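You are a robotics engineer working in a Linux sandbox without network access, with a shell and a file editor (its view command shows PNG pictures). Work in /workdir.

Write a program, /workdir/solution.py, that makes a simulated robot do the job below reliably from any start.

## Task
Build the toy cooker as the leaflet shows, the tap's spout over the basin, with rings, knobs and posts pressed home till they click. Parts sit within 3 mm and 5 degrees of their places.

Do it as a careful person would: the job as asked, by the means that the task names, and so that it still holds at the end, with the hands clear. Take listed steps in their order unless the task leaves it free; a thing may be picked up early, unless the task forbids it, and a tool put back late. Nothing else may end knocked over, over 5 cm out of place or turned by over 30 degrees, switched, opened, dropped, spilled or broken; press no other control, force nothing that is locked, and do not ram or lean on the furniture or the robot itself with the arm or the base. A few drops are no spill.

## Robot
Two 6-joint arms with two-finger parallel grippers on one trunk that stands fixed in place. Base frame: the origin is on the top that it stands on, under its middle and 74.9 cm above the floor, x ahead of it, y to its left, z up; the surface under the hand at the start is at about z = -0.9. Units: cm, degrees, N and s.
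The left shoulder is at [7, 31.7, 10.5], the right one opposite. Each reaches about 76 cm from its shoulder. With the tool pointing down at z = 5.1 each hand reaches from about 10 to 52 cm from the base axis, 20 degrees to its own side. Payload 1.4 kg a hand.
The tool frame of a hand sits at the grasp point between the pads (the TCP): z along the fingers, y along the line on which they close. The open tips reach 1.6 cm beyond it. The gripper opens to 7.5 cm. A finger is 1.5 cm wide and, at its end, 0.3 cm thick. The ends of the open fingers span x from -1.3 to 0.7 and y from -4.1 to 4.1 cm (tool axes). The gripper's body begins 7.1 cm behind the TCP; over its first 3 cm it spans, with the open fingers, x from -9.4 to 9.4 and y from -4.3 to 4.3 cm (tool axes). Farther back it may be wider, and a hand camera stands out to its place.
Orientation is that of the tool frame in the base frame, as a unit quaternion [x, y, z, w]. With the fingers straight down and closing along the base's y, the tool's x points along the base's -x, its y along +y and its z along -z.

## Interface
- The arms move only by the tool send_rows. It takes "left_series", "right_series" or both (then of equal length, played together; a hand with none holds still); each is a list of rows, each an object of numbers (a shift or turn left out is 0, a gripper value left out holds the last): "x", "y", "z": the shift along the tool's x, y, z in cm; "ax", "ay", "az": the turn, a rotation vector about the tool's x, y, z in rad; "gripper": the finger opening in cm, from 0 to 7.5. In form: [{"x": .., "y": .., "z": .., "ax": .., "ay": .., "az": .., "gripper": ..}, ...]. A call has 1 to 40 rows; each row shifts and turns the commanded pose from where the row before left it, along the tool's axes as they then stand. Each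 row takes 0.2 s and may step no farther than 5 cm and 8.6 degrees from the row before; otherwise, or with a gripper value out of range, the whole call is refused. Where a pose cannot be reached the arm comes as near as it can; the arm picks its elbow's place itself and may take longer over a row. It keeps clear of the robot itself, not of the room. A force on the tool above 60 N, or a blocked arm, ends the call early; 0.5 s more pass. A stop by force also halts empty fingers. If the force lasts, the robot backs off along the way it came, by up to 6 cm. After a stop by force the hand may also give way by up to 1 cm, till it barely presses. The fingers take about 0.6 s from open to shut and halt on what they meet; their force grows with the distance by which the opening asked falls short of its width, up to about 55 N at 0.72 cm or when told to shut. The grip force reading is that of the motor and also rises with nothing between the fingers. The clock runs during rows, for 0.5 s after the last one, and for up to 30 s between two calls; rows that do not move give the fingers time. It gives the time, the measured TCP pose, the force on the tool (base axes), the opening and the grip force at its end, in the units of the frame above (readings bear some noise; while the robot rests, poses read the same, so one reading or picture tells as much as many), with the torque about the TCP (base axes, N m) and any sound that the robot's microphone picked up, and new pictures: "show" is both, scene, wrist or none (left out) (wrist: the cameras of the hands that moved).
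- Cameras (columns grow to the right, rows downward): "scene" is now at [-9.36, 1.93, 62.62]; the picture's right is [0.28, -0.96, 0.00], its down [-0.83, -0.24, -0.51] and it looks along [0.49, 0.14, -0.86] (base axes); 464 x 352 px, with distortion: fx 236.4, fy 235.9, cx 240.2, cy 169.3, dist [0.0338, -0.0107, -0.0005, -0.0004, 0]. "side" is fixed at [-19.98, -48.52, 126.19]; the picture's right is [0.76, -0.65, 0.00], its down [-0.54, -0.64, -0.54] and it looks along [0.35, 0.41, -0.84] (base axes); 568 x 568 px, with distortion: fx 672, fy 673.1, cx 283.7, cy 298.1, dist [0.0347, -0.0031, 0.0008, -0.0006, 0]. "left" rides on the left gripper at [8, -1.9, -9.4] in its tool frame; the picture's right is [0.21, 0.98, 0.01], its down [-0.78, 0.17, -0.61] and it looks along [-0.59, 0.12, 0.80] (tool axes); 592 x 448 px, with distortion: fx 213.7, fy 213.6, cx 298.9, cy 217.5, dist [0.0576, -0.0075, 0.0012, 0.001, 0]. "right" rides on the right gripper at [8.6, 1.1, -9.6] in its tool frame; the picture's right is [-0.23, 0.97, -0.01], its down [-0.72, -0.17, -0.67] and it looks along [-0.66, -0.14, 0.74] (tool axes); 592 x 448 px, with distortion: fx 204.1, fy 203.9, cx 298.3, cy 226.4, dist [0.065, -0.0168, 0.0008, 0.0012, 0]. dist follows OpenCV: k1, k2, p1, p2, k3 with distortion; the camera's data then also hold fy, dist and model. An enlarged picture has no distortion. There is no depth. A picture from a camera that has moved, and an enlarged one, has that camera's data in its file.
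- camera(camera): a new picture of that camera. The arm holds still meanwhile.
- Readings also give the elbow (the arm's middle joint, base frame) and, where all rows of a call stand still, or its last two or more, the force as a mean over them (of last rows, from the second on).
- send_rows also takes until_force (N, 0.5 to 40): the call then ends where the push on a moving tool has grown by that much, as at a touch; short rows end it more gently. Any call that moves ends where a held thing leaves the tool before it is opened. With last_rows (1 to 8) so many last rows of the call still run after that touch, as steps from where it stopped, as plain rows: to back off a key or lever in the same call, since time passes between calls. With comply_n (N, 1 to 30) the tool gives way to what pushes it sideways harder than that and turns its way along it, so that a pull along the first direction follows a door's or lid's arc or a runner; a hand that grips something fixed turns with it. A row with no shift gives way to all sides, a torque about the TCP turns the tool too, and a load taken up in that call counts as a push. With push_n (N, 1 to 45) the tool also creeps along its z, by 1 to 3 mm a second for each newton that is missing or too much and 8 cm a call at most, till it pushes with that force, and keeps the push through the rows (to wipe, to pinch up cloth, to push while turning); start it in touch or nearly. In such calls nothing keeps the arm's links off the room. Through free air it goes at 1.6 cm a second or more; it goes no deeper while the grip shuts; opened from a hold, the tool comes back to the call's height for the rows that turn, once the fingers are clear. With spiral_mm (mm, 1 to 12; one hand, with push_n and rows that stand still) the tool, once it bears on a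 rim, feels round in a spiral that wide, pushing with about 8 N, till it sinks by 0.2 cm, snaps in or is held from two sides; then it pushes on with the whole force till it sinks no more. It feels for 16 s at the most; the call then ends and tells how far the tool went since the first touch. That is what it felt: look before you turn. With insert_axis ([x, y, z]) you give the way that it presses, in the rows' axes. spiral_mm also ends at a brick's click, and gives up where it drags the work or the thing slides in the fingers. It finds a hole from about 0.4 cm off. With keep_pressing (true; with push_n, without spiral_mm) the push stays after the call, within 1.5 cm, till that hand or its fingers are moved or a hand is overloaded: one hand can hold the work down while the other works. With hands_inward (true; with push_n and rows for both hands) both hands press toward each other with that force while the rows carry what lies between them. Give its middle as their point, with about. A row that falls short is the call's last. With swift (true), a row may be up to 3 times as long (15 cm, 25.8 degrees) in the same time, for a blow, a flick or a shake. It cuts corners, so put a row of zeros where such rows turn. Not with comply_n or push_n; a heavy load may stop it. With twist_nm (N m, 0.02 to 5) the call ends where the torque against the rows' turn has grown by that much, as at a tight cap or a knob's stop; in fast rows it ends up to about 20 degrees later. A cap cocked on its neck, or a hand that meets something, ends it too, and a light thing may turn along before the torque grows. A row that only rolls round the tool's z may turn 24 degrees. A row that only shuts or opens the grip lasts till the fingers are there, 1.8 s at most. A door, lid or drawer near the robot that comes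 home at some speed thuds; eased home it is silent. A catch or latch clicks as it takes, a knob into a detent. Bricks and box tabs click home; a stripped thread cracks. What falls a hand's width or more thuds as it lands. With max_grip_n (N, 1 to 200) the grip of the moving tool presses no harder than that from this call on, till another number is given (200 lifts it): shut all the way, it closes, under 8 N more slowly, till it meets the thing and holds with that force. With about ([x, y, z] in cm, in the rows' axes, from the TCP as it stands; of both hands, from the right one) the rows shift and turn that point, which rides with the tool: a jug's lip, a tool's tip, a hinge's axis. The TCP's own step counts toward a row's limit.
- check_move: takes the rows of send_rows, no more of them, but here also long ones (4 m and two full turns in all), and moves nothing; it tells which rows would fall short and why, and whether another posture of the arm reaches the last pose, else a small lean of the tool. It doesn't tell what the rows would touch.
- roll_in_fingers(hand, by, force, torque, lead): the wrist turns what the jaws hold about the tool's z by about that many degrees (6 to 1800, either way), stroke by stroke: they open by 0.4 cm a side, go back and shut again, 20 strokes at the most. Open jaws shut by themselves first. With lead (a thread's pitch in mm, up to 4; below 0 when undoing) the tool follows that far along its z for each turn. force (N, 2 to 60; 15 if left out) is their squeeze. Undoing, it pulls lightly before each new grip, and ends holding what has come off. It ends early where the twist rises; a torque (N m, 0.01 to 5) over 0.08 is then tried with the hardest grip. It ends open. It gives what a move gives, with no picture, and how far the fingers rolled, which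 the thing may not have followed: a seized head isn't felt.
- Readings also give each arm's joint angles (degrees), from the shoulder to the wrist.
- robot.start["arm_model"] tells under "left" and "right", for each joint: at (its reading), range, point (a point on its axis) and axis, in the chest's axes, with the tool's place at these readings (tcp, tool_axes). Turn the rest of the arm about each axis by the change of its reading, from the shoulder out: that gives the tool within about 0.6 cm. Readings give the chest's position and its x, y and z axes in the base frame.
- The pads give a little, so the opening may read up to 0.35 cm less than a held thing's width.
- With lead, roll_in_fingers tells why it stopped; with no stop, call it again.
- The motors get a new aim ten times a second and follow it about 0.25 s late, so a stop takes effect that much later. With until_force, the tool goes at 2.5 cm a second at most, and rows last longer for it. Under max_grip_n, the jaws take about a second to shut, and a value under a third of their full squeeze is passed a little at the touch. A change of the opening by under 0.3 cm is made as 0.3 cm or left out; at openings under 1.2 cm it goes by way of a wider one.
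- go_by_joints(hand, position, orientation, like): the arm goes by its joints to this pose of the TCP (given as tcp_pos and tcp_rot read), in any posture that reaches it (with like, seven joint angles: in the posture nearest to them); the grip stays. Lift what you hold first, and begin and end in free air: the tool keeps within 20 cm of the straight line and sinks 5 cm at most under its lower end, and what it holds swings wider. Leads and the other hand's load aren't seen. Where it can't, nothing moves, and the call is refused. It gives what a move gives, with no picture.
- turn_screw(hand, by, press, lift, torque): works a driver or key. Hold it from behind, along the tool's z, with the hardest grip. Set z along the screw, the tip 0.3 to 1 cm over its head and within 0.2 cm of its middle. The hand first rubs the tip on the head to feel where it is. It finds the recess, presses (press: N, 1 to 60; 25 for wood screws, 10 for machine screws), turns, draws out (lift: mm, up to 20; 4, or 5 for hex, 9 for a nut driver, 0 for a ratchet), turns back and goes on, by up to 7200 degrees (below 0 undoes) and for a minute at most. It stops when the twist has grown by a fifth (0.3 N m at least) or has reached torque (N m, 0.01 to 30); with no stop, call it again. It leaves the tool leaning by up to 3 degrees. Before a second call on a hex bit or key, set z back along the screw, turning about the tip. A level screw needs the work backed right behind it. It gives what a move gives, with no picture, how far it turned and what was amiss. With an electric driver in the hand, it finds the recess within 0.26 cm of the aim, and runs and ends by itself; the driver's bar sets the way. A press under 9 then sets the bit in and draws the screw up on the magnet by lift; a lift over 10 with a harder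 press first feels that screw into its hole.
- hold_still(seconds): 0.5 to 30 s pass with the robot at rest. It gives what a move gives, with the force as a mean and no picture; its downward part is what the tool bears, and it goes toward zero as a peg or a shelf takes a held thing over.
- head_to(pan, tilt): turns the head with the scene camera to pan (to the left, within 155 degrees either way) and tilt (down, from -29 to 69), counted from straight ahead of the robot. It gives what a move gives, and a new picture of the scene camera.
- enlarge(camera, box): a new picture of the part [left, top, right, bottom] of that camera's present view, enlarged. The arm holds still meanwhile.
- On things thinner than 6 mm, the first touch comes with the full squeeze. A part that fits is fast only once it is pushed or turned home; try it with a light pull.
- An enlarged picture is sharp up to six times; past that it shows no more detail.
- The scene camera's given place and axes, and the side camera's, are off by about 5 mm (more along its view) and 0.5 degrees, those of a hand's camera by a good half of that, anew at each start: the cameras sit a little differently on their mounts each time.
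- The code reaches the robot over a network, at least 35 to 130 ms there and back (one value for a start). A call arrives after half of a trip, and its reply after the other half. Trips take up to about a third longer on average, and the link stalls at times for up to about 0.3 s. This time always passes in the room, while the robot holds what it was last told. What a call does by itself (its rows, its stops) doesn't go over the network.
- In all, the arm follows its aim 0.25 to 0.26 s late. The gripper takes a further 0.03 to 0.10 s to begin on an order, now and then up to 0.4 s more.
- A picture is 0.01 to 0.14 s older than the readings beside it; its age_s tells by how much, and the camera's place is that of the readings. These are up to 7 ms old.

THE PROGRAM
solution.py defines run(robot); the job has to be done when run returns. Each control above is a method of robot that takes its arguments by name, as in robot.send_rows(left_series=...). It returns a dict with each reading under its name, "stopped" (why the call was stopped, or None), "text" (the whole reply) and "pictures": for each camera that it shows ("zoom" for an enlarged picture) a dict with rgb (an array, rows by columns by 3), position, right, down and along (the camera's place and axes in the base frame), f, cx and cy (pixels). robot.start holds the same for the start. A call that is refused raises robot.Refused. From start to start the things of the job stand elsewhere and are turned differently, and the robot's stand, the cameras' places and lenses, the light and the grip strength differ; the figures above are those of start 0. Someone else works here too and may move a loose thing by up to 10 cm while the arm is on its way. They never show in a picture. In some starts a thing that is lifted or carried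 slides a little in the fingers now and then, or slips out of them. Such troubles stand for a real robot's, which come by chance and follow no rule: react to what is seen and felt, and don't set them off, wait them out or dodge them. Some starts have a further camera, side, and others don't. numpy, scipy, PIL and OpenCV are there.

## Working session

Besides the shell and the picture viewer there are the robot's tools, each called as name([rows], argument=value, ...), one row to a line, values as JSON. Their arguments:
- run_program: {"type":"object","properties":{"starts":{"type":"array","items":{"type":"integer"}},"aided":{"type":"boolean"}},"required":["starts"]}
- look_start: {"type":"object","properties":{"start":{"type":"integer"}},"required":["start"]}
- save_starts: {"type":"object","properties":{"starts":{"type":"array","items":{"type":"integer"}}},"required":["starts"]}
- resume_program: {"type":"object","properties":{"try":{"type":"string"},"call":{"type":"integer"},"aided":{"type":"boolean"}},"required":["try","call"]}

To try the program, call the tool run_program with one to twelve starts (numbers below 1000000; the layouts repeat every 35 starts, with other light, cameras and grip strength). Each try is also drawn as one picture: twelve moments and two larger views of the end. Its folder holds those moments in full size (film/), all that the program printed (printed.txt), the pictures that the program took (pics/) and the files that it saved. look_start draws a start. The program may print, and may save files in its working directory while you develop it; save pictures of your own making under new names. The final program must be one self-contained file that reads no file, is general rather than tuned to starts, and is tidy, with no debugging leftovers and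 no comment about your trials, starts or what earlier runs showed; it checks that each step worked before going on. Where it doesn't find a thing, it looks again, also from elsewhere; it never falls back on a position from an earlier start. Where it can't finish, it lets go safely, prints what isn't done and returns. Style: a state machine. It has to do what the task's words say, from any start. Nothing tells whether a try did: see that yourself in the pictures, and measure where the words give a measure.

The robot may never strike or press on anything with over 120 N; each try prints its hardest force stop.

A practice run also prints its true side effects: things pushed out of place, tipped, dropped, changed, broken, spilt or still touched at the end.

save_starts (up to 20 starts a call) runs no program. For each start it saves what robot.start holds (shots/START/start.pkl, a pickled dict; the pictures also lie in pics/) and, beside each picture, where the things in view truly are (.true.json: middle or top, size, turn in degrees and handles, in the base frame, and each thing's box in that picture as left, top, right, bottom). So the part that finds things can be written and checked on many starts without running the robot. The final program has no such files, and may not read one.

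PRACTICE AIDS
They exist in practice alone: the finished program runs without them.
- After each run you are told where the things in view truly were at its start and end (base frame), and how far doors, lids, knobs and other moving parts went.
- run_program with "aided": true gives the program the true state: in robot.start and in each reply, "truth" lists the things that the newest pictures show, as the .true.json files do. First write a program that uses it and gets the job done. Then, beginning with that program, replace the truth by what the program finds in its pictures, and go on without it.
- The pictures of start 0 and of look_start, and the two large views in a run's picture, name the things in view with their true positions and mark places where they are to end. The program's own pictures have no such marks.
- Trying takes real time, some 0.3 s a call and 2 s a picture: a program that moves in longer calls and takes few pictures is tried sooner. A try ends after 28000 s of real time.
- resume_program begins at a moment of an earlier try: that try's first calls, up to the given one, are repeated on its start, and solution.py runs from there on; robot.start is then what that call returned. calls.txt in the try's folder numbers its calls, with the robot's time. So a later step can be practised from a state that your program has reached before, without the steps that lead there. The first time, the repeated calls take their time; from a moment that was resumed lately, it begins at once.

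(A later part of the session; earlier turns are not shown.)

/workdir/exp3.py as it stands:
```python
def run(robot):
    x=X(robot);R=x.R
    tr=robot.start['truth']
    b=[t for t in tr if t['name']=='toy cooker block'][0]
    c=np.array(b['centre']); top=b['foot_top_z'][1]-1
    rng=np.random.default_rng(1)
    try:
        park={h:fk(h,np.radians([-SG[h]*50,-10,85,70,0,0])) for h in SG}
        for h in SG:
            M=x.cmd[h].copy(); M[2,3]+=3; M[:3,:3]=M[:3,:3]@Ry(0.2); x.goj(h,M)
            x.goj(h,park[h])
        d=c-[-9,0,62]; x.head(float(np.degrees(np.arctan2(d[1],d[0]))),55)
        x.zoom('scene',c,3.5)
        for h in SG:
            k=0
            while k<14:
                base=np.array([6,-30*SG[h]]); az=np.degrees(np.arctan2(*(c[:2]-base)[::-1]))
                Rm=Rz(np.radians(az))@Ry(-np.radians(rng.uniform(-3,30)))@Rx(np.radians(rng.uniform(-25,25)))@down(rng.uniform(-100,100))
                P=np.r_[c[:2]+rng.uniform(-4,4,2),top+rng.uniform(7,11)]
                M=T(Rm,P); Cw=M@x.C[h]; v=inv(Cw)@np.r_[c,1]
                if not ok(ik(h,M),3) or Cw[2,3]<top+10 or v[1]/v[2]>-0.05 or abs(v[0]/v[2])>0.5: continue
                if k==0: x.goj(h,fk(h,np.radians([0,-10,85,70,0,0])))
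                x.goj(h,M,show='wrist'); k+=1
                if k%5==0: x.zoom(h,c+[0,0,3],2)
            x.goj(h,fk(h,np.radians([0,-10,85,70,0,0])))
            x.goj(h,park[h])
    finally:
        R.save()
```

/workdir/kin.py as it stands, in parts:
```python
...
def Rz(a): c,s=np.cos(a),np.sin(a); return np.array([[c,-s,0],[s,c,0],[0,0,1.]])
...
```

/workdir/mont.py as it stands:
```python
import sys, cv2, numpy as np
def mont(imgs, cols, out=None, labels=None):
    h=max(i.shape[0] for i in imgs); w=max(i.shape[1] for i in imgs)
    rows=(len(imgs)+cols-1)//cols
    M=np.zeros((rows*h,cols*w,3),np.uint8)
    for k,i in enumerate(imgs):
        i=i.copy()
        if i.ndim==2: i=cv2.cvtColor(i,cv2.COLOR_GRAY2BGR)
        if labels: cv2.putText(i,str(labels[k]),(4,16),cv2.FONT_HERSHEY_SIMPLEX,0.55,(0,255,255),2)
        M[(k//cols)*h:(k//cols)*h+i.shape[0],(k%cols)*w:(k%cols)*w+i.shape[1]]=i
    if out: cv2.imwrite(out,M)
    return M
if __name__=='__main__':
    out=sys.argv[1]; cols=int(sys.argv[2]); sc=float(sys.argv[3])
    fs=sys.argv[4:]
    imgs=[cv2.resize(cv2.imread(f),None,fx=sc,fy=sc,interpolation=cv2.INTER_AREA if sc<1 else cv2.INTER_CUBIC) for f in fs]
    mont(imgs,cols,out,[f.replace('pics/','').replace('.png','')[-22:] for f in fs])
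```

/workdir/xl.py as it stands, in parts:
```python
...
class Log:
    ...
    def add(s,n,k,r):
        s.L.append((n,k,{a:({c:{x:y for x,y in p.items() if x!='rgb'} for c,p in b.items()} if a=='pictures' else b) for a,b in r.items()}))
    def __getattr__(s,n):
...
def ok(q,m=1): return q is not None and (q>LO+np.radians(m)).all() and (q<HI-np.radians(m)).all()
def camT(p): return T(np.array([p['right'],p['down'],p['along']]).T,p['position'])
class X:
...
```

run_program(starts=[2,3,5,12,22,25], aided=true)

```text
start 2: the program ran to its end; ended at 138 s after 42 calls; force stops 0; side effects: none; picture: runs/006_start2/film.png
truly, at the start (base frame, cm): toy cooker block middle [42.2, 6.3, 3.5], turned -76.0 degrees; toy sink basin middle [40.1, -36.0, 1.1], turned 39.0 degrees; toy tap middle [15.0, 36.1, 0.7], turned 100.0 degrees; tiled back board middle [30.0, 33.6, 5.3], turned 74.0 degrees; red toy plank middle [49.8, -22.1, 0.7], turned -86.0 degrees; toy hob ring middle [41.5, -22.6, 0.6], turned 105.0 degrees; toy hob ring middle [24.2, -17.2, 0.6], turned -149.0 degrees; red toy knob middle [12.0, 1.6, 0.9], turned 132.0 degrees; red toy knob middle [30.4, -8.9, 0.9], turned 39.0 degrees; blue toy knob middle [33.8, -26.1, 0.9], turned 50.0 degrees; grooved post middle [28.2, 42.4, 7.1], turned 74.0 degrees; grooved post middle [23.7, 27.2, 7.1], turned 74.0 degrees; parts rest middle [27.9, 34.2, 0.9], turned -106.0 degrees; leaflet middle [62.5, 16.6, 13.7], turned -76.0 degrees; ball of twine middle [56.8, 66.2, 3.4], turned -40.0 degrees; pencil case middle [80.9, -40.8, 3.1], turned -71.0 degrees
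truly, at the end (base frame, cm): toy cooker block middle [42.2, 6.3, 3.5], turned -76.0 degrees; toy sink basin middle [40.1, -36.0, 1.1], turned 39.0 degrees; toy tap middle [15.0, 36.1, 0.7], turned 100.0 degrees; tiled back board middle [30.0, 33.6, 5.3], turned 74.0 degrees; red toy plank middle [49.8, -22.1, 0.7], turned -86.0 degrees; toy hob ring middle [41.5, -22.6, 0.6], turned 105.0 degrees; toy hob ring middle [24.2, -17.2, 0.6], turned -149.0 degrees; red toy knob middle [12.0, 1.6, 0.9], turned 132.0 degrees; red toy knob middle [30.4, -8.9, 0.9], turned 39.0 degrees; blue toy knob middle [33.8, -26.1, 0.9], turned 50.0 degrees; grooved post middle [28.2, 42.4, 7.1], turned 74.0 degrees; grooved post middle [23.7, 27.2, 7.1], turned 74.0 degrees; parts rest middle [27.9, 34.2, 0.9], turned -106.0 degrees; ball of twine middle [56.8, 66.2, 3.4], turned -40.0 degrees
0.26] [-0.5  0.   0.2] [-6.0, 6.4, -2.9] None 16.2
7 left err [ 0.05 -0.08  0.08] [ 0.6 -0.1 -0.4] [3.4, -1.1, 1.8] None 20.2
8 left err [-0.13  0.11  0.09] [-0.2 -0.1  0. ] [-4.9, 5.7, -4.3] None 22.0
9 left err [-0.04  0.21  0.26] [ 0.3 -0.4 -0.1] [-6.6, 2.6, -4.3] None 24.8
10 left err [ 0.    0.17 -0.06] [-0.2  0.6  0. ] [1.9, -0.9, 0.8] None 27.6
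12 left err [-0.2   0.23  0.28] [-0.  -0.4 -0.2] [1.7, -0.4, 1.1] None 29.7
13 left err [-0.09  0.17 -0.07] [ 0.2 -0.  -0.1] [-6.0, 1.4, -2.9] None 32.7
14 left err [-0.08  0.23  0.09] [-0.1 -0.1  0.3] [2.9, -0.9, 2.0] None 37.1
15 left err [-0.23  0.07 -0.11] [ 0.   0.2 -0.7] [0.5, -0.2, -0.5] None 41.6
16 left err [-0.03  0.18 -0.1 ] [0.  0.2 0.4] [-1.2, 1.9, -1.0] None 47.6
18 left err [-0.25  0.08  0.01] [ 0.3 -0.6 -0.5] [-3.9, 0.2, -1.8] None 49.2
19 left err [0.03 0.12 0.06] [-0.4  0.1 -0.2] [-1.3, 1.6, -2.0] None 54.0
20 left err [-0.03  0.12 -0.06] [ 0.3  0.3 -0.2] [-2.4, 1.3, -1.9] None 55.6
21 left err [-0.06  0.13  0.14] [ 0.  -0.2  0.2] [-4.6, 5.8, -2.2] None 63.0
22 left err [0.1  0.16 0.07] [ 0.2 -0.2 -0.2] [3.0, -0.9, 4.5] None 67.5
23 left err [0.14 0.06 0.18] [ 0.2  0.  -0.2] [1.2, 0.7, 1.5] None 70.6
24 right err [ 0.09 -0.25  0.06] [ 0.1  0.1 -0.3] [-2.2, 0.2, -5.6] None 73.8
25 right err [-0.05 -0.12  0.15] [-0.2 -0.1  0.2] [-0.7, -1.9, 0.0] None 78.0
26 right err [-0.13  0.22  0.13] [ 0.2 -0.2  0.4] [-9.4, -7.7, -6.4] None 79.3
27 right err [ 0.04 -0.06 -0.18] [ 0.1  0.4 -0.2] [3.8, 5.1, 2.4] None 85.5
28 right err [-0.01  0.04  0.11] [ 0.1 -0.3  0.2] [6.5, 8.1, 2.8] None 88.4
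29 right err [-0.04  0.08  0.05] [ 0.2 -0.   0.3] [5.4, 5.6, 1.1] None 94.1
31 right err [-0.04  0.08 -0.24] [-0.3  0.3 -0.4] [2.5, 1.6, 0.2] None 97.4
32 right err [-0.    0.16  0.21] [ 0.4 -0.1 -0.2] [-5.5, -3.2, -3.3] None 99.2
33 right err [ 0.02 -0.03 -0.08] [-0.3  0.4 -0.3] [-2.2, -2.7, -2.2] None 105.7
34 right err [-0.2   0.39  0.3 ] [0.5 0.1 0.4] [-5.1, -7.6, -3.0] None 108.7
35 right err [-0.02  0.05 -0.23] [-0.3  0.4 -0.1] [2.8, 3.6, 1.3] None 111.5
37 right err [-0.05 -0.04  0.25] [-0.  -0.3  0.3] [-1.8, -2.8, -1.5] None 118.5
38 right err [ 0.01 -0.02  0.12] [ 0.4 -0.4  0. ] [-1.7, -1.0, -0.8] None 120.9
39 right err [ 0.41 -0.27  0.36] [ 0.1 -0.3 -0.5] [-2.6, -1.8, -0.6] None 124.6
40 right err [ 0.05 -0.05  0.07] [0.  0.  0.4] [-6.3, -6.9, -4.5] None 130.5
41 right err [0.3  0.12 0.01] [0.  0.2 0.3] [3.4, -0.7, 5.0] None 135.2
42 right err [0.2  0.15 0.12] [-0.1  0.1 -0. ] [2.2, -0.4, 3.0] None 138.4

start 3: the program ran to its end; ended at 145 s after 42 calls; force stops 0; side effects: none; picture: runs/006_start3/film.png
truly, at the start (base frame, cm): toy cooker block middle [30.8, -3.1, 3.3], turned 3.0 degrees; toy sink basin middle [16.0, -48.4, 0.8], turned 16.0 degrees; toy tap middle [28.2, 17.2, 0.4], turned 5.0 degrees; tiled back board middle [45.1, 25.8, 5.3], turned 114.0 degrees; red toy plank middle [54.1, -43.4, 0.3], turned 146.0 degrees; toy hob ring middle [45.1, -21.0, 0.3], turned -19.0 degrees; toy hob ring middle [22.2, -39.2, 0.3], turned 148.0 degrees; red toy knob middle [35.5, -23.9, 0.5], turned -23.0 degrees; red toy knob middle [51.6, -19.2, 0.5], turned 157.0 degrees; blue toy knob middle [31.3, -34.6, 0.5], turned -85.0 degrees; grooved post middle [37.5, 31.6, 7.2], turned 114.0 degrees; grooved post middle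 [44.4, 16.2, 7.2], turned -71.0 degrees; parts rest middle [43.0, 24.8, 0.6], turned -66.0 degrees; ball of twine middle [58.6, 56.9, 3.3], turned -39.0 degrees; leaflet middle [67.9, 0.1, 12.3], turned -79.0 degrees; pencil case middle [73.1, -55.9, 2.5], turned -104.0 degrees
truly, at the end (base frame, cm): toy cooker block middle [30.8, -3.1, 3.3], turned 3.0 degrees; toy sink basin middle [16.0, -48.4, 0.8], turned 16.0 degrees; toy tap middle [28.2, 17.2, 0.4], turned 5.0 degrees; tiled back board middle [45.1, 25.8, 5.3], turned 114.0 degrees; red toy plank middle [54.1, -43.4, 0.3], turned 146.0 degrees; toy hob ring middle [45.1, -21.0, 0.3], turned -19.0 degrees; toy hob ring middle [22.2, -39.2, 0.3], turned 148.0 degrees; red toy knob middle [35.5, -23.9, 0.5], turned -23.0 degrees; red toy knob middle [51.6, -19.2, 0.5], turned 157.0 degrees; blue toy knob middle [31.3, -34.6, 0.5], turned -85.0 degrees; grooved post middle [37.5, 31.6, 7.2], turned 114.0 degrees; grooved post middle [44.4, 16.2, 7.2], turned -71.0 degrees; ball of twine middle [58.6, 56.9, 3.3], turned -39.0 degrees; parts rest middle [43.0, 24.8, 0.6], turned -66.0 degrees
 0.06 0.01] [-0.2  0.3  0.2] [-1.9, 4.3, -1.8] None 18.0
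7 left err [ 0.06 -0.05 -0.05] [ 0.5 -0.2 -0.3] [2.2, -1.8, 2.3] None 22.2
8 left err [-0.01  0.11  0.05] [-0.2 -0.1 -0.2] [-1.5, 2.8, -1.7] None 23.9
9 left err [0.05 0.05 0.22] [-0.1 -0.7 -0.3] [2.7, -3.1, 3.2] None 26.8
10 left err [ 0.05 -0.03 -0.06] [0.2 0.4 0.1] [2.5, -2.2, 0.8] None 29.5
12 left err [0.12 0.01 0.35] [-0.3 -0.  -0.4] [0.9, -0.4, 0.4] None 31.7
13 left err [-0.23  0.09 -0.01] [ 0.6 -0.3 -0.4] [-3.8, 3.8, -2.9] None 34.8
14 left err [ 0.06  0.05 -0.07] [ 0.1  0.1 -0.1] [1.5, -0.1, -2.6] None 37.1
15 left err [ 0.11  0.22 -0.14] [0.3 0.4 0.4] [-0.4, 0.0, -0.8] None 43.2
16 left err [-0.05  0.1   0.12] [-0.  -0.3 -0.4] [-3.2, 2.3, -2.0] None 45.3
18 left err [0.06 0.06 0.18] [-0.4 -0.  -0.1] [-0.3, 0.3, 0.2] None 50.3
19 left err [-0.14 -0.09 -0.08] [ 0.4 -0.1 -0.3] [1.7, -4.5, 2.9] None 51.9
20 left err [0.11 0.21 0.15] [-0.  -0.3  0.3] [0.8, -2.8, 0.7] None 59.2
21 left err [-0.19 -0.09  0.1 ] [-0.4  0.1 -0.3] [-1.0, 1.8, -0.4] None 62.1
22 left err [0.06 0.03 0.06] [ 0.1 -0.  -0.4] [-1.2, -1.9, -2.5] None 66.0
23 left err [-0.01 -0.05 -0.02] [-0.1  0.  -0.1] [-1.2, -1.5, -4.5] None 69.2
24 right err [-0.06 -0.04 -0.08] [0.1 0.2 0.4] [-3.6, 0.9, -4.8] None 72.5
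25 right err [ 0.02 -0.2   0.28] [ 0.2 -0.3  0.1] [0.1, 0.1, 2.9] None 75.1
26 right err [ 0.08 -0.17  0.05] [-0.1 -0.  -0.5] [3.1, 2.8, 1.9] None 77.8
27 right err [-0.12 -0.01  0.05] [-0.1 -0.1 -0.1] [-0.4, -1.4, -0.6] None 80.9
28 right err [-0.01 -0.06 -0.13] [-0.3  0.4  0.4] [1.1, 0.1, 0.0] None 89.1
29 right err [-0.    0.01 -0.09] [-0.1  0.3 -0.3] [1.2, 2.6, 2.2] None 92.4
31 right err [-0.13 -0.14  0.02] [-0.1 -0.2  0.2] [-2.4, -1.3, -0.5] None 95.1
32 right err [ 0.07 -0.13 -0.12] [-0.3  0.7 -0.2] [2.2, 1.0, 0.6] None 100.8
33 right err [-0.16 -0.    0.15] [ 0.3 -0.   0.5] [-1.6, -1.1, -1.3] None 105.5
34 right err [ 0.19 -0.26 -0.05] [-0.4  0.3 -0.6] [4.9, 4.9, 2.7] None 111.2
35 right err [-0.09  0.03  0.18] [ 0.1 -0.   0.3] [-1.4, -2.0, -0.3] None 117.5
37 right err [-0.07 -0.11  0.12] [ 0.4  0.1 -0.5] [2.2, 3.3, 2.3] None 123.9
38 right err [-0.06 -0.11 -0.06] [-0.5 -0.1  0.1] [4.4, 2.8, 1.7] None 129.2
39 right err [-0.07 -0.04  0.17] [ 0.2 -0.  -0.4] [-4.5, -4.7, -2.9] None 132.5
40 right err [ 0.05  0.01 -0.06] [-0.3  0.6  0.2] [1.2, 2.1, 1.4] None 137.1
41 right err [ 0.09  0.01 -0.07] [-0.1  0.1 -0.1] [0.7, 1.3, -2.1] None 142.0
42 right err [-0.1   0.09  0.24] [-0.3  0.  -0.2] [1.0, 0.9, 1.6] None 145.2

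start 5: the program ran to its end; ended at 147 s after 42 calls; force stops 0; side effects: none; picture: runs/006_start5/film.png
truly, at the start (base frame, cm): toy cooker block middle [20.3, -5.2, 3.3], turned -89.0 degrees; toy sink basin middle [11.9, -42.9, 1.0], turned 26.0 degrees; toy tap middle [40.5, 10.8, 0.6], turned -129.0 degrees; tiled back board middle [32.9, 30.7, 5.2], turned 100.0 degrees; red toy plank middle [49.7, -39.2, 0.5], turned 79.0 degrees; toy hob ring middle [29.8, -34.3, 0.5], turned 163.0 degrees; toy hob ring middle [45.4, -6.4, 0.5], turned -173.0 degrees; red toy knob middle [24.7, -41.4, 0.7], turned 74.0 degrees; red toy knob middle [24.5, -23.9, 0.7], turned 58.0 degrees; blue toy knob middle [39.4, -8.1, 0.7], turned 7.0 degrees; grooved post middle [27.4, 37.8, 7.0], turned 100.0 degrees; grooved post middle [30.0, 22.2, 7.0], turned 98.0 degrees; parts rest middle [30.7, 30.3, 0.8], turned -80.0 degrees; leaflet middle [61.7, 3.3, 13.8], turned -78.0 degrees; pencil case middle [68.6, -51.2, 3.0], turned -146.0 degrees; ball of twine middle [64.8, 58.5, 3.2], turned -24.0 degrees
truly, at the end (base frame, cm): toy cooker block middle [20.3, -5.2, 3.3], turned -89.0 degrees; toy sink basin middle [11.9, -42.9, 1.0], turned 26.0 degrees; toy tap middle [40.5, 10.8, 0.6], turned -129.0 degrees; tiled back board middle [32.9, 30.7, 5.2], turned 100.0 degrees; red toy plank middle [49.7, -39.2, 0.5], turned 79.0 degrees; toy hob ring middle [29.8, -34.3, 0.5], turned 163.0 degrees; toy hob ring middle [45.4, -6.4, 0.5], turned -173.0 degrees; red toy knob middle [24.7, -41.4, 0.7], turned 74.0 degrees; red toy knob middle [24.5, -23.9, 0.7], turned 58.0 degrees; blue toy knob middle [39.4, -8.1, 0.7], turned 7.0 degrees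; grooved post middle [27.4, 37.8, 7.0], turned 100.0 degrees; grooved post middle [30.0, 22.2, 7.0], turned 98.0 degrees; parts rest middle [30.7, 30.3, 0.8], turned -80.0 degrees
0.12] [-0.1  0.4  0.5] [-0.4, 3.5, -1.7] None 16.6
7 left err [-0.    0.02  0.02] [ 0.5 -0.3 -0.3] [1.2, -2.3, 0.9] None 20.9
8 left err [0.07 0.14 0.12] [-0.3  0.2  0.4] [-1.2, 8.6, -4.0] None 23.9
9 left err [-0.04 -0.1  -0.08] [ 0.5 -0.2 -0.3] [1.5, -5.1, 2.2] None 26.8
10 left err [-0.07 -0.12  0.17] [ 0.2 -0.4  0.1] [1.0, -2.9, 0.4] None 29.5
12 left err [ 0.13  0.05 -0.04] [-0.   0.2 -0. ] [0.5, -0.6, -0.7] None 32.7
13 left err [ 0.02 -0.04  0.1 ] [-0.2 -0.5  0. ] [-2.4, 1.4, -0.5] None 35.8
14 left err [ 0.1  -0.01  0.04] [ 0.2  0.4 -0. ] [1.0, -1.8, 1.2] None 37.9
15 left err [ 0.07 -0.02  0.35] [-0.5  0.3 -0.3] [1.4, 0.9, -0.2] None 39.9
16 left err [-0.02  0.09  0.22] [ 0.  -0.5 -0. ] [1.0, -3.0, 1.4] None 43.3
18 left err [0.04 0.01 0.13] [-0.   0.2  0.4] [-0.8, 2.8, -1.7] None 47.7
19 left err [-0.1  -0.09  0.02] [ 0.2  0.2 -0.4] [0.6, -2.3, 1.7] None 52.4
20 left err [ 0.14  0.12 -0.07] [0.1 0.1 0.6] [0.7, 1.2, -0.4] None 58.2
21 left err [-0.04  0.03  0.17] [-0.3 -0.5 -0.4] [-2.0, 1.8, -1.7] None 60.3
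22 left err [ 0.09 -0.25  0.13] [ 0.  -0.3 -0.5] [1.3, -1.1, 1.4] None 64.2
23 left err [-0.06 -0.19  0.22] [ 0.  -0.  -0.1] [-2.5, -1.8, -2.9] None 67.5
24 right err [ 0.   -0.29  0.02] [ 0.3 -0.  -0.6] [3.7, 0.0, 3.7] None 70.8
25 right err [ 0.15 -0.06  0.33] [ 0.1 -0.2 -0.5] [-0.1, 0.7, -1.2] None 77.6
26 right err [ 0.01 -0.07  0.07] [0.4 0.3 0.2] [-0.4, -1.2, -1.2] None 83.0
27 right err [ 0.04 -0.08  0.05] [-0.2  0.2  0. ] [-1.1, -0.2, -0.1] None 89.3
28 right err [0.01 0.05 0.15] [ 0.3 -0.2  0.6] [0.3, 1.2, 1.3] None 96.7
29 right err [-0.01 -0.14  0.04] [ 0.1 -0.1 -0.3] [-3.8, -2.3, -2.9] None 99.8
31 right err [ 0.01 -0.01  0.19] [0.1 0.3 0.2] [3.2, 2.8, 3.1] None 101.8
32 right err [-0.04 -0.07  0.1 ] [ 0.4 -0.  -0. ] [-1.3, -3.8, -2.3] None 104.1
33 right err [ 0.19 -0.09  0.02] [-0.1  0.  -0.6] [0.9, 1.1, 1.5] None 107.5
34 right err [ 0.07 -0.09  0.11] [ 0.1 -0.3 -0.2] [-0.9, -0.6, 0.9] None 110.9
35 right err [-0.1   0.02  0.04] [0.3 0.2 0.4] [1.7, 1.6, 1.9] None 119.0
37 right err [0.02 0.01 0.01] [-0.1 -0.  -0.1] [1.9, 1.0, 2.9] None 122.4
38 right err [ 0.09 -0.03  0.23] [ 0.5  0.2 -0.4] [-2.1, -2.7, -0.4] None 127.9
39 right err [-0.01 -0.02 -0.14] [-0.1 -0.3  0.4] [-1.5, -0.3, -1.5] None 135.2
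40 right err [-0.08 -0.03  0.11] [ 0.4 -0.  -0.4] [0.5, -2.0, -1.5] None 139.9
41 right err [ 0.03 -0.14 -0.08] [-0.1  0.4  0.3] [0.3, 0.6, -1.5] None 144.2
42 right err [ 0.3   0.1  -0.03] [-0.1 -0.   0.2] [0.9, -2.0, 3.4] None 147.4

start 12: the program ran to its end; ended at 152 s after 42 calls; force stops 0; side effects: none; picture: runs/006_start12/film.png
truly, at the start (base frame, cm): toy cooker block middle [30.3, -4.2, 2.9], turned 79.0 degrees; toy sink basin middle [32.6, -30.8, 0.4], turned -171.0 degrees; toy tap middle [16.6, 24.1, 0.0], turned 119.0 degrees; tiled back board middle [41.8, 27.1, 4.8], turned 93.0 degrees; red toy plank middle [39.9, -46.5, -0.1], turned 73.0 degrees; toy hob ring middle [23.5, -35.3, -0.1], turned -13.0 degrees; toy hob ring middle [15.4, -53.0, -0.1], turned -151.0 degrees; red toy knob middle [21.3, -43.2, 0.1], turned -25.0 degrees; red toy knob middle [17.1, -22.5, 0.1], turned -119.0 degrees; blue toy knob middle [44.6, -11.2, 0.1], turned -42.0 degrees; grooved post middle [36.3, 35.2, 6.8], turned 93.0 degrees; grooved post middle [37.3, 18.5, 6.8], turned 93.0 degrees; parts rest middle [39.0, 27.0, 0.2], turned -87.0 degrees; leaflet middle [62.4, -16.5, 12.0], turned -99.0 degrees; pencil case middle [53.3, -66.2, 2.4], turned -115.0 degrees; ball of twine middle [77.9, 39.2, 2.6], turned -56.0 degrees
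truly, at the end (base frame, cm): toy cooker block middle [30.3, -4.2, 2.9], turned 79.0 degrees; toy sink basin middle [32.6, -30.8, 0.4], turned -171.0 degrees; toy tap middle [16.6, 24.1, 0.0], turned 119.0 degrees; tiled back board middle [41.8, 27.1, 4.8], turned 93.0 degrees; red toy plank middle [39.9, -46.5, -0.1], turned 73.0 degrees; toy hob ring middle [23.5, -35.3, -0.1], turned -13.0 degrees; toy hob ring middle [15.4, -53.0, -0.1], turned -151.0 degrees; red toy knob middle [21.3, -43.2, 0.1], turned -25.0 degrees; red toy knob middle [17.1, -22.5, 0.1], turned -119.0 degrees; blue toy knob middle [44.6, -11.2, 0.1], turned -42.0 degrees; grooved post middle [36.3, 35.2, 6.8], turned 93.0 degrees; grooved post middle [37.3, 18.5, 6.8], turned 93.0 degrees; parts rest middle [39.0, 27.0, 0.2], turned -87.0 degrees; pencil case middle [53.3, -66.2, 2.4], turned -115.0 degrees
0.11  0.04  0.32] [-0.5  0.3  0.2] [-1.1, 1.5, 0.1] None 18.1
7 left err [ 0.06  0.08 -0.04] [ 0.4 -0.  -0.2] [-2.9, 1.9, -1.8] None 22.3
8 left err [-0.05  0.33  0.29] [-0.2  0.1 -0.3] [-0.8, 2.7, -1.4] None 24.0
9 left err [0.01 0.1  0.13] [-0.3 -0.4 -0.1] [-5.9, 2.8, -3.3] None 26.9
10 left err [ 0.14  0.03 -0.07] [0.1 0.4 0.1] [1.9, -5.0, 3.5] None 29.6
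12 left err [0.06 0.21 0.26] [-0.4  0.2 -0.4] [1.7, -1.7, 2.2] None 31.8
13 left err [-0.05  0.07  0.14] [ 0.1 -0.1  0.3] [-5.0, 5.1, -3.0] None 35.5
14 left err [-0.13  0.02 -0.07] [ 0.2  0.5 -0.6] [0.3, -1.0, 0.6] None 40.2
15 left err [ 0.29  0.3  -0.09] [0.2 0.  0.6] [2.1, -4.6, 1.7] None 46.2
16 left err [-0.07  0.03  0.15] [-0.  -0.2 -0.3] [-4.9, 3.5, -3.0] None 48.3
18 left err [-0.01  0.16  0.23] [-0.1 -0.2 -0.2] [0.5, 2.5, -0.9] None 53.1
19 left err [ 0.01  0.05 -0.08] [ 0.3 -0.1 -0.1] [2.7, -2.0, 1.2] None 54.7
20 left err [0.04 0.26 0.17] [-0.3  0.   0.3] [-0.9, 1.5, -0.8] None 62.2
21 left err [-0.1   0.13  0.27] [-0.5  0.1 -0.6] [-1.9, 2.2, -1.5] None 65.0
22 left err [0.06 0.15 0.  ] [ 0.3  0.2 -0.1] [3.5, -1.1, 3.7] None 68.9
23 left err [0.07 0.03 0.1 ] [ 0.3  0.3 -0.4] [1.6, -0.6, 0.4] None 72.2
24 right err [ 0.07 -0.03  0.04] [ 0.1 -0.  -0.1] [3.1, -0.3, 2.4] None 75.4
25 right err [-0.06 -0.16  0.44] [ 0.1 -0.2 -0. ] [0.8, -0.7, 0.2] None 78.1
26 right err [ 0.11 -0.15  0.11] [ 0.2 -0.2 -0.5] [-3.8, -2.7, -3.8] None 80.8
27 right err [ 0.1  -0.08  0.14] [ 0.1 -0.2 -0.3] [-2.6, -1.7, -1.8] None 83.9
28 right err [ 0.   -0.   -0.01] [-0.2  0.1  0.3] [2.3, 2.1, 1.5] None 92.2
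29 right err [-0.1   0.02  0.04] [-0.2  0.4 -0.3] [2.1, 2.2, 2.0] None 95.4
31 right err [-0.09 -0.03  0.28] [ 0.2  0.2 -0.3] [0.0, 0.8, 1.0] None 101.4
32 right err [-0.03 -0.08  0.18] [-0.1 -0.2  0.4] [1.7, 1.2, 0.7] None 108.9
33 right err [-0.06 -0.08  0.18] [-0.2  0.3 -0.3] [3.8, 3.9, 2.1] None 114.6
34 right err [-0.11 -0.02  0.27] [ 0.3 -0.   0.5] [-6.1, -4.1, -3.2] None 119.3
35 right err [ 0.03 -0.19  0.07] [-0.8  0.5 -0.4] [0.3, -0.3, -0.7] None 124.9
37 right err [-0.11  0.1   0.26] [0.1 0.2 0.3] [-2.9, -2.4, -3.6] None 131.3
38 right err [-0.07 -0.12  0.17] [ 0.1  0.3 -0.5] [-2.7, -4.0, -1.7] None 137.7
39 right err [-0.1  -0.02  0.1 ] [-0.3  0.1  0.2] [-4.5, -1.2, -1.6] None 142.7
40 right err [0.02 0.01 0.36] [ 0.3  0.  -0.3] [3.6, 3.8, 1.7] None 146.2
41 right err [-0.1   0.02  0.11] [0.  0.3 0. ] [0.5, 0.1, -0.2] None 149.0
42 right err [0.1  0.04 0.37] [-0.1  0.1  0.2] [0.0, 0.9, -1.6] None 152.3

start 22: the program ran to its end; ended at 135 s after 42 calls; force stops 0; side effects: none; picture: runs/006_start22/film.png
truly, at the start (base frame, cm): toy cooker block middle [23.5, 4.6, 3.0], turned -78.0 degrees; toy sink basin middle [54.7, -22.4, 0.4], turned -128.0 degrees; toy tap middle [41.4, 16.5, -0.1], turned -153.0 degrees; tiled back board middle [43.5, 37.7, 5.0], turned 92.0 degrees; red toy plank middle [45.6, -17.2, -0.1], turned -79.0 degrees; toy hob ring middle [16.1, -26.3, -0.2], turned -11.0 degrees; toy hob ring middle [41.9, 5.7, -0.2], turned -89.0 degrees; red toy knob middle [38.7, -30.7, 0.1], turned 68.0 degrees; red toy knob middle [3.1, -8.8, 0.1], turned -13.0 degrees; blue toy knob middle [27.5, -29.7, 0.1], turned 68.0 degrees; grooved post middle [38.4, 46.2, 7.0], turned 92.0 degrees; grooved post middle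 [39.2, 28.7, 7.0], turned 92.0 degrees; parts rest middle [41.0, 37.6, 0.2], turned -88.0 degrees; leaflet middle [62.0, 7.1, 12.3], turned -81.0 degrees; pencil case middle [63.7, -50.0, 2.1], turned -144.0 degrees; ball of twine middle [57.7, 63.4, 2.5], turned -16.0 degrees
truly, at the end (base frame, cm): toy cooker block middle [23.5, 4.6, 3.0], turned -78.0 degrees; toy sink basin middle [54.7, -22.4, 0.4], turned -128.0 degrees; toy tap middle [41.4, 16.5, -0.1], turned -153.0 degrees; tiled back board middle [43.4, 40.7, 5.0], turned 90.0 degrees; red toy plank middle [45.6, -17.2, -0.1], turned -79.0 degrees; toy hob ring middle [16.1, -26.3, -0.2], turned -11.0 degrees; toy hob ring middle [41.9, 5.7, -0.2], turned -89.0 degrees; red toy knob middle [38.7, -30.7, 0.1], turned 68.0 degrees; red toy knob middle [3.1, -8.8, 0.1], turned -13.0 degrees; blue toy knob middle [27.5, -29.7, 0.1], turned 68.0 degrees; grooved post middle [38.6, 49.5, 7.0], turned 90.0 degrees; grooved post middle [38.7, 32.1, 7.0], turned 90.0 degrees; parts rest middle [40.9, 40.8, 0.2], turned -90.0 degrees; ball of twine middle [57.7, 63.4, 2.5], turned -16.0 degrees
2
6 left err [-0.02 -0.    0.2 ] [-0.7  0.2  0.7] [0.0, 0.0, 0.9] None 17.2
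7 left err [-0.07  0.02  0.04] [ 0.1 -0.1 -0.4] [2.9, -1.3, 0.7] None 21.3
8 left err [0.09 0.04 0.17] [-0.4  0.4  0.5] [-1.1, 5.4, -2.7] None 23.8
9 left err [ 0.17 -0.12 -0.  ] [-0.2 -0.1 -0.2] [2.2, -1.6, 0.2] None 27.8
10 left err [0.14 0.02 0.03] [-0.1  0.3  0.5] [1.9, -2.3, 1.5] None 30.5
12 left err [0.03 0.11 0.16] [ 0.1 -0.3  0.1] [-6.1, 2.8, -4.3] None 33.2
13 left err [0.08 0.09 0.02] [-0.1  0.3 -0.2] [2.8, -1.6, 0.5] None 36.3
14 left err [-0.01 -0.08  0.03] [-0.1 -0.2 -0.1] [-4.0, 1.3, -2.7] None 37.9
15 left err [0.06 0.15 0.16] [0.4 0.1 0.5] [0.2, 0.7, 1.1] None 40.6
16 left err [-0.03  0.05  0.17] [-0.3  0.1 -0.1] [-1.3, 0.0, -0.9] None 43.8
18 left err [0.33 0.08 0.11] [ 0.2 -0.   0.6] [2.2, -3.2, 1.9] None 46.7
19 left err [ 0.1  -0.02  0.26] [-0.5  0.1 -0.1] [-0.1, 3.0, -2.5] None 48.8
20 left err [-0.13  0.01  0.06] [-0.1 -0.  -0.1] [-3.1, 3.3, -1.2] None 52.5
21 left err [-0.1   0.04  0.17] [-0.5 -0.1  0.1] [-2.5, 2.5, -1.5] None 54.4
22 left err [ 0.08 -0.02 -0.1 ] [ 0.3  0.3 -0.1] [-0.5, -1.7, -0.4] None 58.0
23 left err [ 0.18 -0.13  0.05] [ 0.3  0.1 -0.2] [2.3, -0.3, 1.0] None 61.2
24 right err [-0.05 -0.1   0.09] [ 0.4  0.1 -0. ] [-1.1, 0.4, -2.3] None 64.6
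25 right err [ 0.1  -0.35  0.31] [ 0.3  0.  -0.2] [0.5, -0.1, 1.4] None 68.8
26 right err [-0.06  0.07 -0.07] [-0.1  0.   0.6] [0.4, 0.2, -0.6] None 75.0
27 right err [-0.08 -0.07  0.14] [ 0.5  0.3 -0.3] [-1.8, -7.4, -4.3] None 77.1
28 right err [-0.08  0.1  -0.05] [-0.3 -0.1 -0.1] [0.0, -0.4, -0.8] None 81.7
29 right err [-0.24  0.12  0.01] [0.1 0.4 0.2] [3.7, 5.2, 3.6] None 83.2
31 right err [-0.14  0.11  0.17] [ 0.2 -0.   0.4] [0.0, 1.4, 1.3] None 91.0
32 right err [-0.13 -0.14  0.19] [ 0.2 -0.4 -0.1] [0.7, 0.6, 0.4] None 94.0
33 right err [-0.04 -0.09  0.05] [0.  0.2 0.5] [2.6, 2.3, 1.9] None 96.1
34 right err [ 0.1  -0.1   0.08] [ 0.1 -0.1 -0.3] [-1.8, -3.5, -1.7] None 98.7
35 right err [-0.11 -0.02  0.23] [ 0.5 -0.2  0.3] [0.2, 1.1, 2.0] None 104.3
37 right err [-0.03 -0.07  0.03] [-0.4  0.3 -0. ] [1.6, 1.9, 1.9] None 107.5
38 right err [-0.06 -0.09  0.17] [ 0.2  0.2 -0.1] [0.1, -1.6, 0.0] None 113.6
39 right err [ 0.12 -0.04  0.1 ] [ 0.2 -0.7  0.2] [-1.0, 0.2, 0.1] None 121.3
40 right err [ 0.01 -0.12 -0.06] [-0.3  0.6 -0. ] [3.8, 5.0, 2.8] None 127.1
41 right err [ 0.12  0.12 -0.12] [0.2 0.2 0.5] [-3.4, 0.0, -4.6] None 131.3
42 right err [0.07 0.17 0.07] [0.  0.1 0. ] [1.7, 0.4, 1.4] None 134.6

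start 25: the program ran to its end; ended at 133 s after 42 calls; force stops 0; side effects: none; picture: runs/006_start25/film.png
truly, at the start (base frame, cm): toy cooker block middle [17.7, -2.6, 3.3], turned -84.0 degrees; toy sink basin middle [45.2, -7.8, 0.8], turned -175.0 degrees; toy tap middle [33.3, 1.3, 0.4], turned 53.0 degrees; tiled back board middle [45.8, 25.9, 5.2], turned 76.0 degrees; red toy plank middle [42.8, -47.9, 0.3], turned 11.0 degrees; toy hob ring middle [15.9, -41.5, 0.3], turned -28.0 degrees; toy hob ring middle [28.5, -19.2, 0.3], turned -22.0 degrees; red toy knob middle [28.2, -35.3, 0.5], turned 146.0 degrees; red toy knob middle [21.3, -45.7, 0.5], turned -138.0 degrees; blue toy knob middle [27.7, -28.1, 0.5], turned 31.0 degrees; grooved post middle [43.5, 35.1, 7.1], turned 76.0 degrees; grooved post middle [39.4, 19.0, 7.1], turned 76.0 degrees; parts rest middle [43.6, 26.5, 0.6], turned -104.0 degrees; leaflet middle [64.2, -2.7, 12.3], turned -100.0 degrees; pencil case middle [58.3, -64.2, 2.4], turned -73.0 degrees
truly, at the end (base frame, cm): toy cooker block middle [17.7, -2.6, 3.3], turned -84.0 degrees; toy sink basin middle [45.2, -7.8, 0.8], turned -175.0 degrees; toy tap middle [33.3, 1.3, 0.4], turned 53.0 degrees; tiled back board middle [45.8, 25.9, 5.2], turned 76.0 degrees; red toy plank middle [42.8, -47.9, 0.3], turned 11.0 degrees; toy hob ring middle [15.9, -41.5, 0.3], turned -28.0 degrees; toy hob ring middle [28.5, -19.2, 0.3], turned -22.0 degrees; red toy knob middle [28.2, -35.3, 0.5], turned 146.0 degrees; red toy knob middle [21.3, -45.7, 0.5], turned -138.0 degrees; blue toy knob middle [27.7, -28.1, 0.5], turned 31.0 degrees; grooved post middle [43.5, 35.1, 7.1], turned 76.0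 degrees; grooved post middle [39.4, 19.0, 7.1], turned 76.0 degrees; parts rest middle [43.6, 26.5, 0.6], turned -104.0 degrees; pencil case middle [58.3, -64.2, 2.4], turned -73.0 degrees
5  0.28  0.22] [-0.4  0.2  0.1] [0.3, -1.1, 0.9] None 15.4
7 left err [ 0.06  0.06 -0.05] [ 0.4 -0.3 -0.3] [-0.1, -4.0, 1.7] None 19.6
8 left err [-0.04  0.15  0.12] [-0.2  0.2  0.4] [-0.4, 4.8, -1.2] None 22.2
9 left err [-0.1   0.07 -0.12] [ 0.4 -0.2 -0.3] [0.4, -3.2, 2.2] None 25.0
10 left err [-0.11  0.26 -0.02] [ 0.2 -0.2  0. ] [-2.9, 1.5, -2.1] None 27.5
12 left err [0.17 0.05 0.02] [ 0.3  0.2 -0.4] [1.6, -0.6, 1.0] None 30.6
13 left err [-0.03  0.02  0.06] [-0.2 -0.5 -0.2] [1.8, -3.8, 0.9] None 32.1
14 left err [-0.01  0.21  0.01] [ 0.6 -0.5  0.1] [-1.0, 0.9, -0.4] None 34.7
15 left err [0.04 0.19 0.25] [-0.4  0.1 -0.5] [-0.9, 2.3, -0.2] None 37.7
16 left err [0.17 0.08 0.02] [ 0.3 -0.1  0.2] [2.4, -4.3, 3.1] None 40.2
18 left err [-0.04  0.24  0.21] [-0.2  0.1 -0.2] [1.0, 0.4, 1.1] None 42.3
19 left err [-0.13  0.22 -0.14] [ 0.2 -0.5 -0.6] [-2.2, 2.7, -2.8] None 45.5
20 left err [-0.02  0.18 -0.01] [-0.   0.1  0.1] [0.8, -0.8, 0.7] None 49.8
21 left err [-0.01  0.14  0.02] [ 0.3  0.1 -0.5] [0.9, -4.9, 2.7] None 54.3
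22 left err [ 0.25  0.02 -0.04] [ 0.2 -0.  -0.2] [0.7, -1.8, -0.5] None 58.5
23 left err [0.05 0.11 0.03] [ 0.  -0.  -0.1] [2.9, 1.1, 4.7] None 61.9
24 right err [-0.05 -0.08 -0.01] [ 0.3  0.2 -0.6] [-0.6, 0.0, -1.0] None 65.0
25 right err [ 0.02 -0.11  0.05] [-0.   0.1  0. ] [0.1, 2.7, 2.2] None 69.4
26 right err [ 0.   -0.12  0.08] [ 0.5  0.2 -0.4] [-0.7, -2.1, -1.1] None 71.1
27 right err [ 0.05 -0.02 -0.  ] [-0.3 -0.4 -0.3] [0.3, 1.2, -0.1] None 75.9
28 right err [-0.   -0.03  0.06] [0.3 0.3 0.1] [1.4, 1.2, -0.1] None 81.3
29 right err [-0.02 -0.02  0.02] [-0.3  0.  -0. ] [0.4, 3.5, 2.9] None 87.5
31 right err [-0.13  0.13  0.1 ] [ 0.1 -0.2  0.4] [1.0, 0.4, 0.7] None 95.2
32 right err [ 0.01  0.03 -0.02] [ 0.2 -0.3 -0.2] [-1.1, -1.2, -0.6] None 98.2
33 right err [ 0.01 -0.05  0.02] [-0.2  0.2  0. ] [1.4, 0.4, 2.2] None 99.9
34 right err [-0.1  -0.11  0.08] [-0.   0.1  0.2] [-1.1, -2.8, -2.2] None 102.1
35 right err [ 0.1  -0.11 -0.  ] [-0.3  0.1 -0.7] [1.5, 3.3, 1.9] None 105.5
37 right err [ 0.05 -0.06 -0.  ] [-0.2 -0.2 -0.3] [-1.6, -1.6, -1.7] None 108.7
38 right err [-0.28  0.11  0.05] [0.  0.1 0.5] [2.4, 4.8, 2.9] None 116.7
39 right err [-0.08  0.09  0.12] [-0.4 -0.1 -0.3] [0.0, 1.2, 1.4] None 119.8
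40 right err [-0.06 -0.07  0.04] [ 0.2  0.3 -0.1] [0.1, 1.6, 0.4] None 125.4
41 right err [-0.05  0.25 -0.14] [-0.4  0.2  0. ] [1.2, 2.0, 1.0] None 130.2
42 right err [ 0.09 -0.06  0.27] [-0.4  0.1  0.4] [0.3, -0.1, 1.0] None 133.3
```

```bash
cd /workdir
cat > io_.py <<'E'
import json,glob,pickle,cv2,numpy as np
def loadpic(f):
    p=json.load(open(f[:-4]+'.json')); p={k:(np.array(v) if isinstance(v,list) else v) for k,v in p.items()}
    p['rgb']=cv2.imread(f)[:,:,::-1].copy(); return p
def runpics(d):
    """list of (call index, name, args, reply) with rgb filled in"""
    L=pickle.load(open(d+'/log.pkl','rb'))
    fs=sorted(glob.glob(d+'/pics/*.png')); by={}
    for f in fs: by.setdefault(f.split('_')[-1][:-4],[]).append(f)
    idx={k:0 for k in by}
    for n,k,r in L:
        for c,p in r.get('pictures',{}).items():
            p['file']=by[c][idx[c]]; idx[c]+=1
    return L
def rgb(p):
    p=dict(p); p['rgb']=cv2.imread(p['file'])[:,:,::-1].copy(); return p
E
python3 - <<'E'
from io_ import *
from kin import *
from mont import mont
ims=[]
for s in (3,25):
    L=runpics(f'runs/006_start{s}')
    b=[t for t in L[0][2]['truth'] if t['name']=='toy cooker block'][0]; sc=b['size'][0]/27
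    p=rgb([r['pictures']['zoom'] for n,k,r in L if n=='enlarge'][0])
    xs,ys=np.meshgrid(np.arange(-15,15,1/30),np.arange(10,-10,-1/30))
    P=np.stack([xs*sc,ys*sc,0*xs],-1)@Rz(np.radians(b['yaw'])).T+[*b['centre'][:2],b['foot_top_z'][0]+6.8*sc]
    v=(P-p['position'])@np.array([p['right'],p['down'],p['along']]).T
    u=(v[...,:2]/v[...,2:]*p['f']+[p['cx'],p['cy']]).astype(np.float32)
    im=cv2.remap(p['rgb'][:,:,::-1],u[...,0],u[...,1],cv2.INTER_CUBIC)
    for x in range(-14,15,2): cv2.line(im,((x+15)*30,0),((x+15)*30,8),(255,255,255)); cv2.putText(im,str(x),((x+15)*30-8,22),0,0.4,(255,255,255))
    for y in range(-8,10,2): cv2.line(im,(0,(10-y)*30),(8,(10-y)*30),(255,255,255)); cv2.putText(im,str(y),(10,(10-y)*30+4),0,0.4,(255,255,255))
    ims.append(im)
mont(ims,2,'v/a.png')
E
```

```text
(no output)
```

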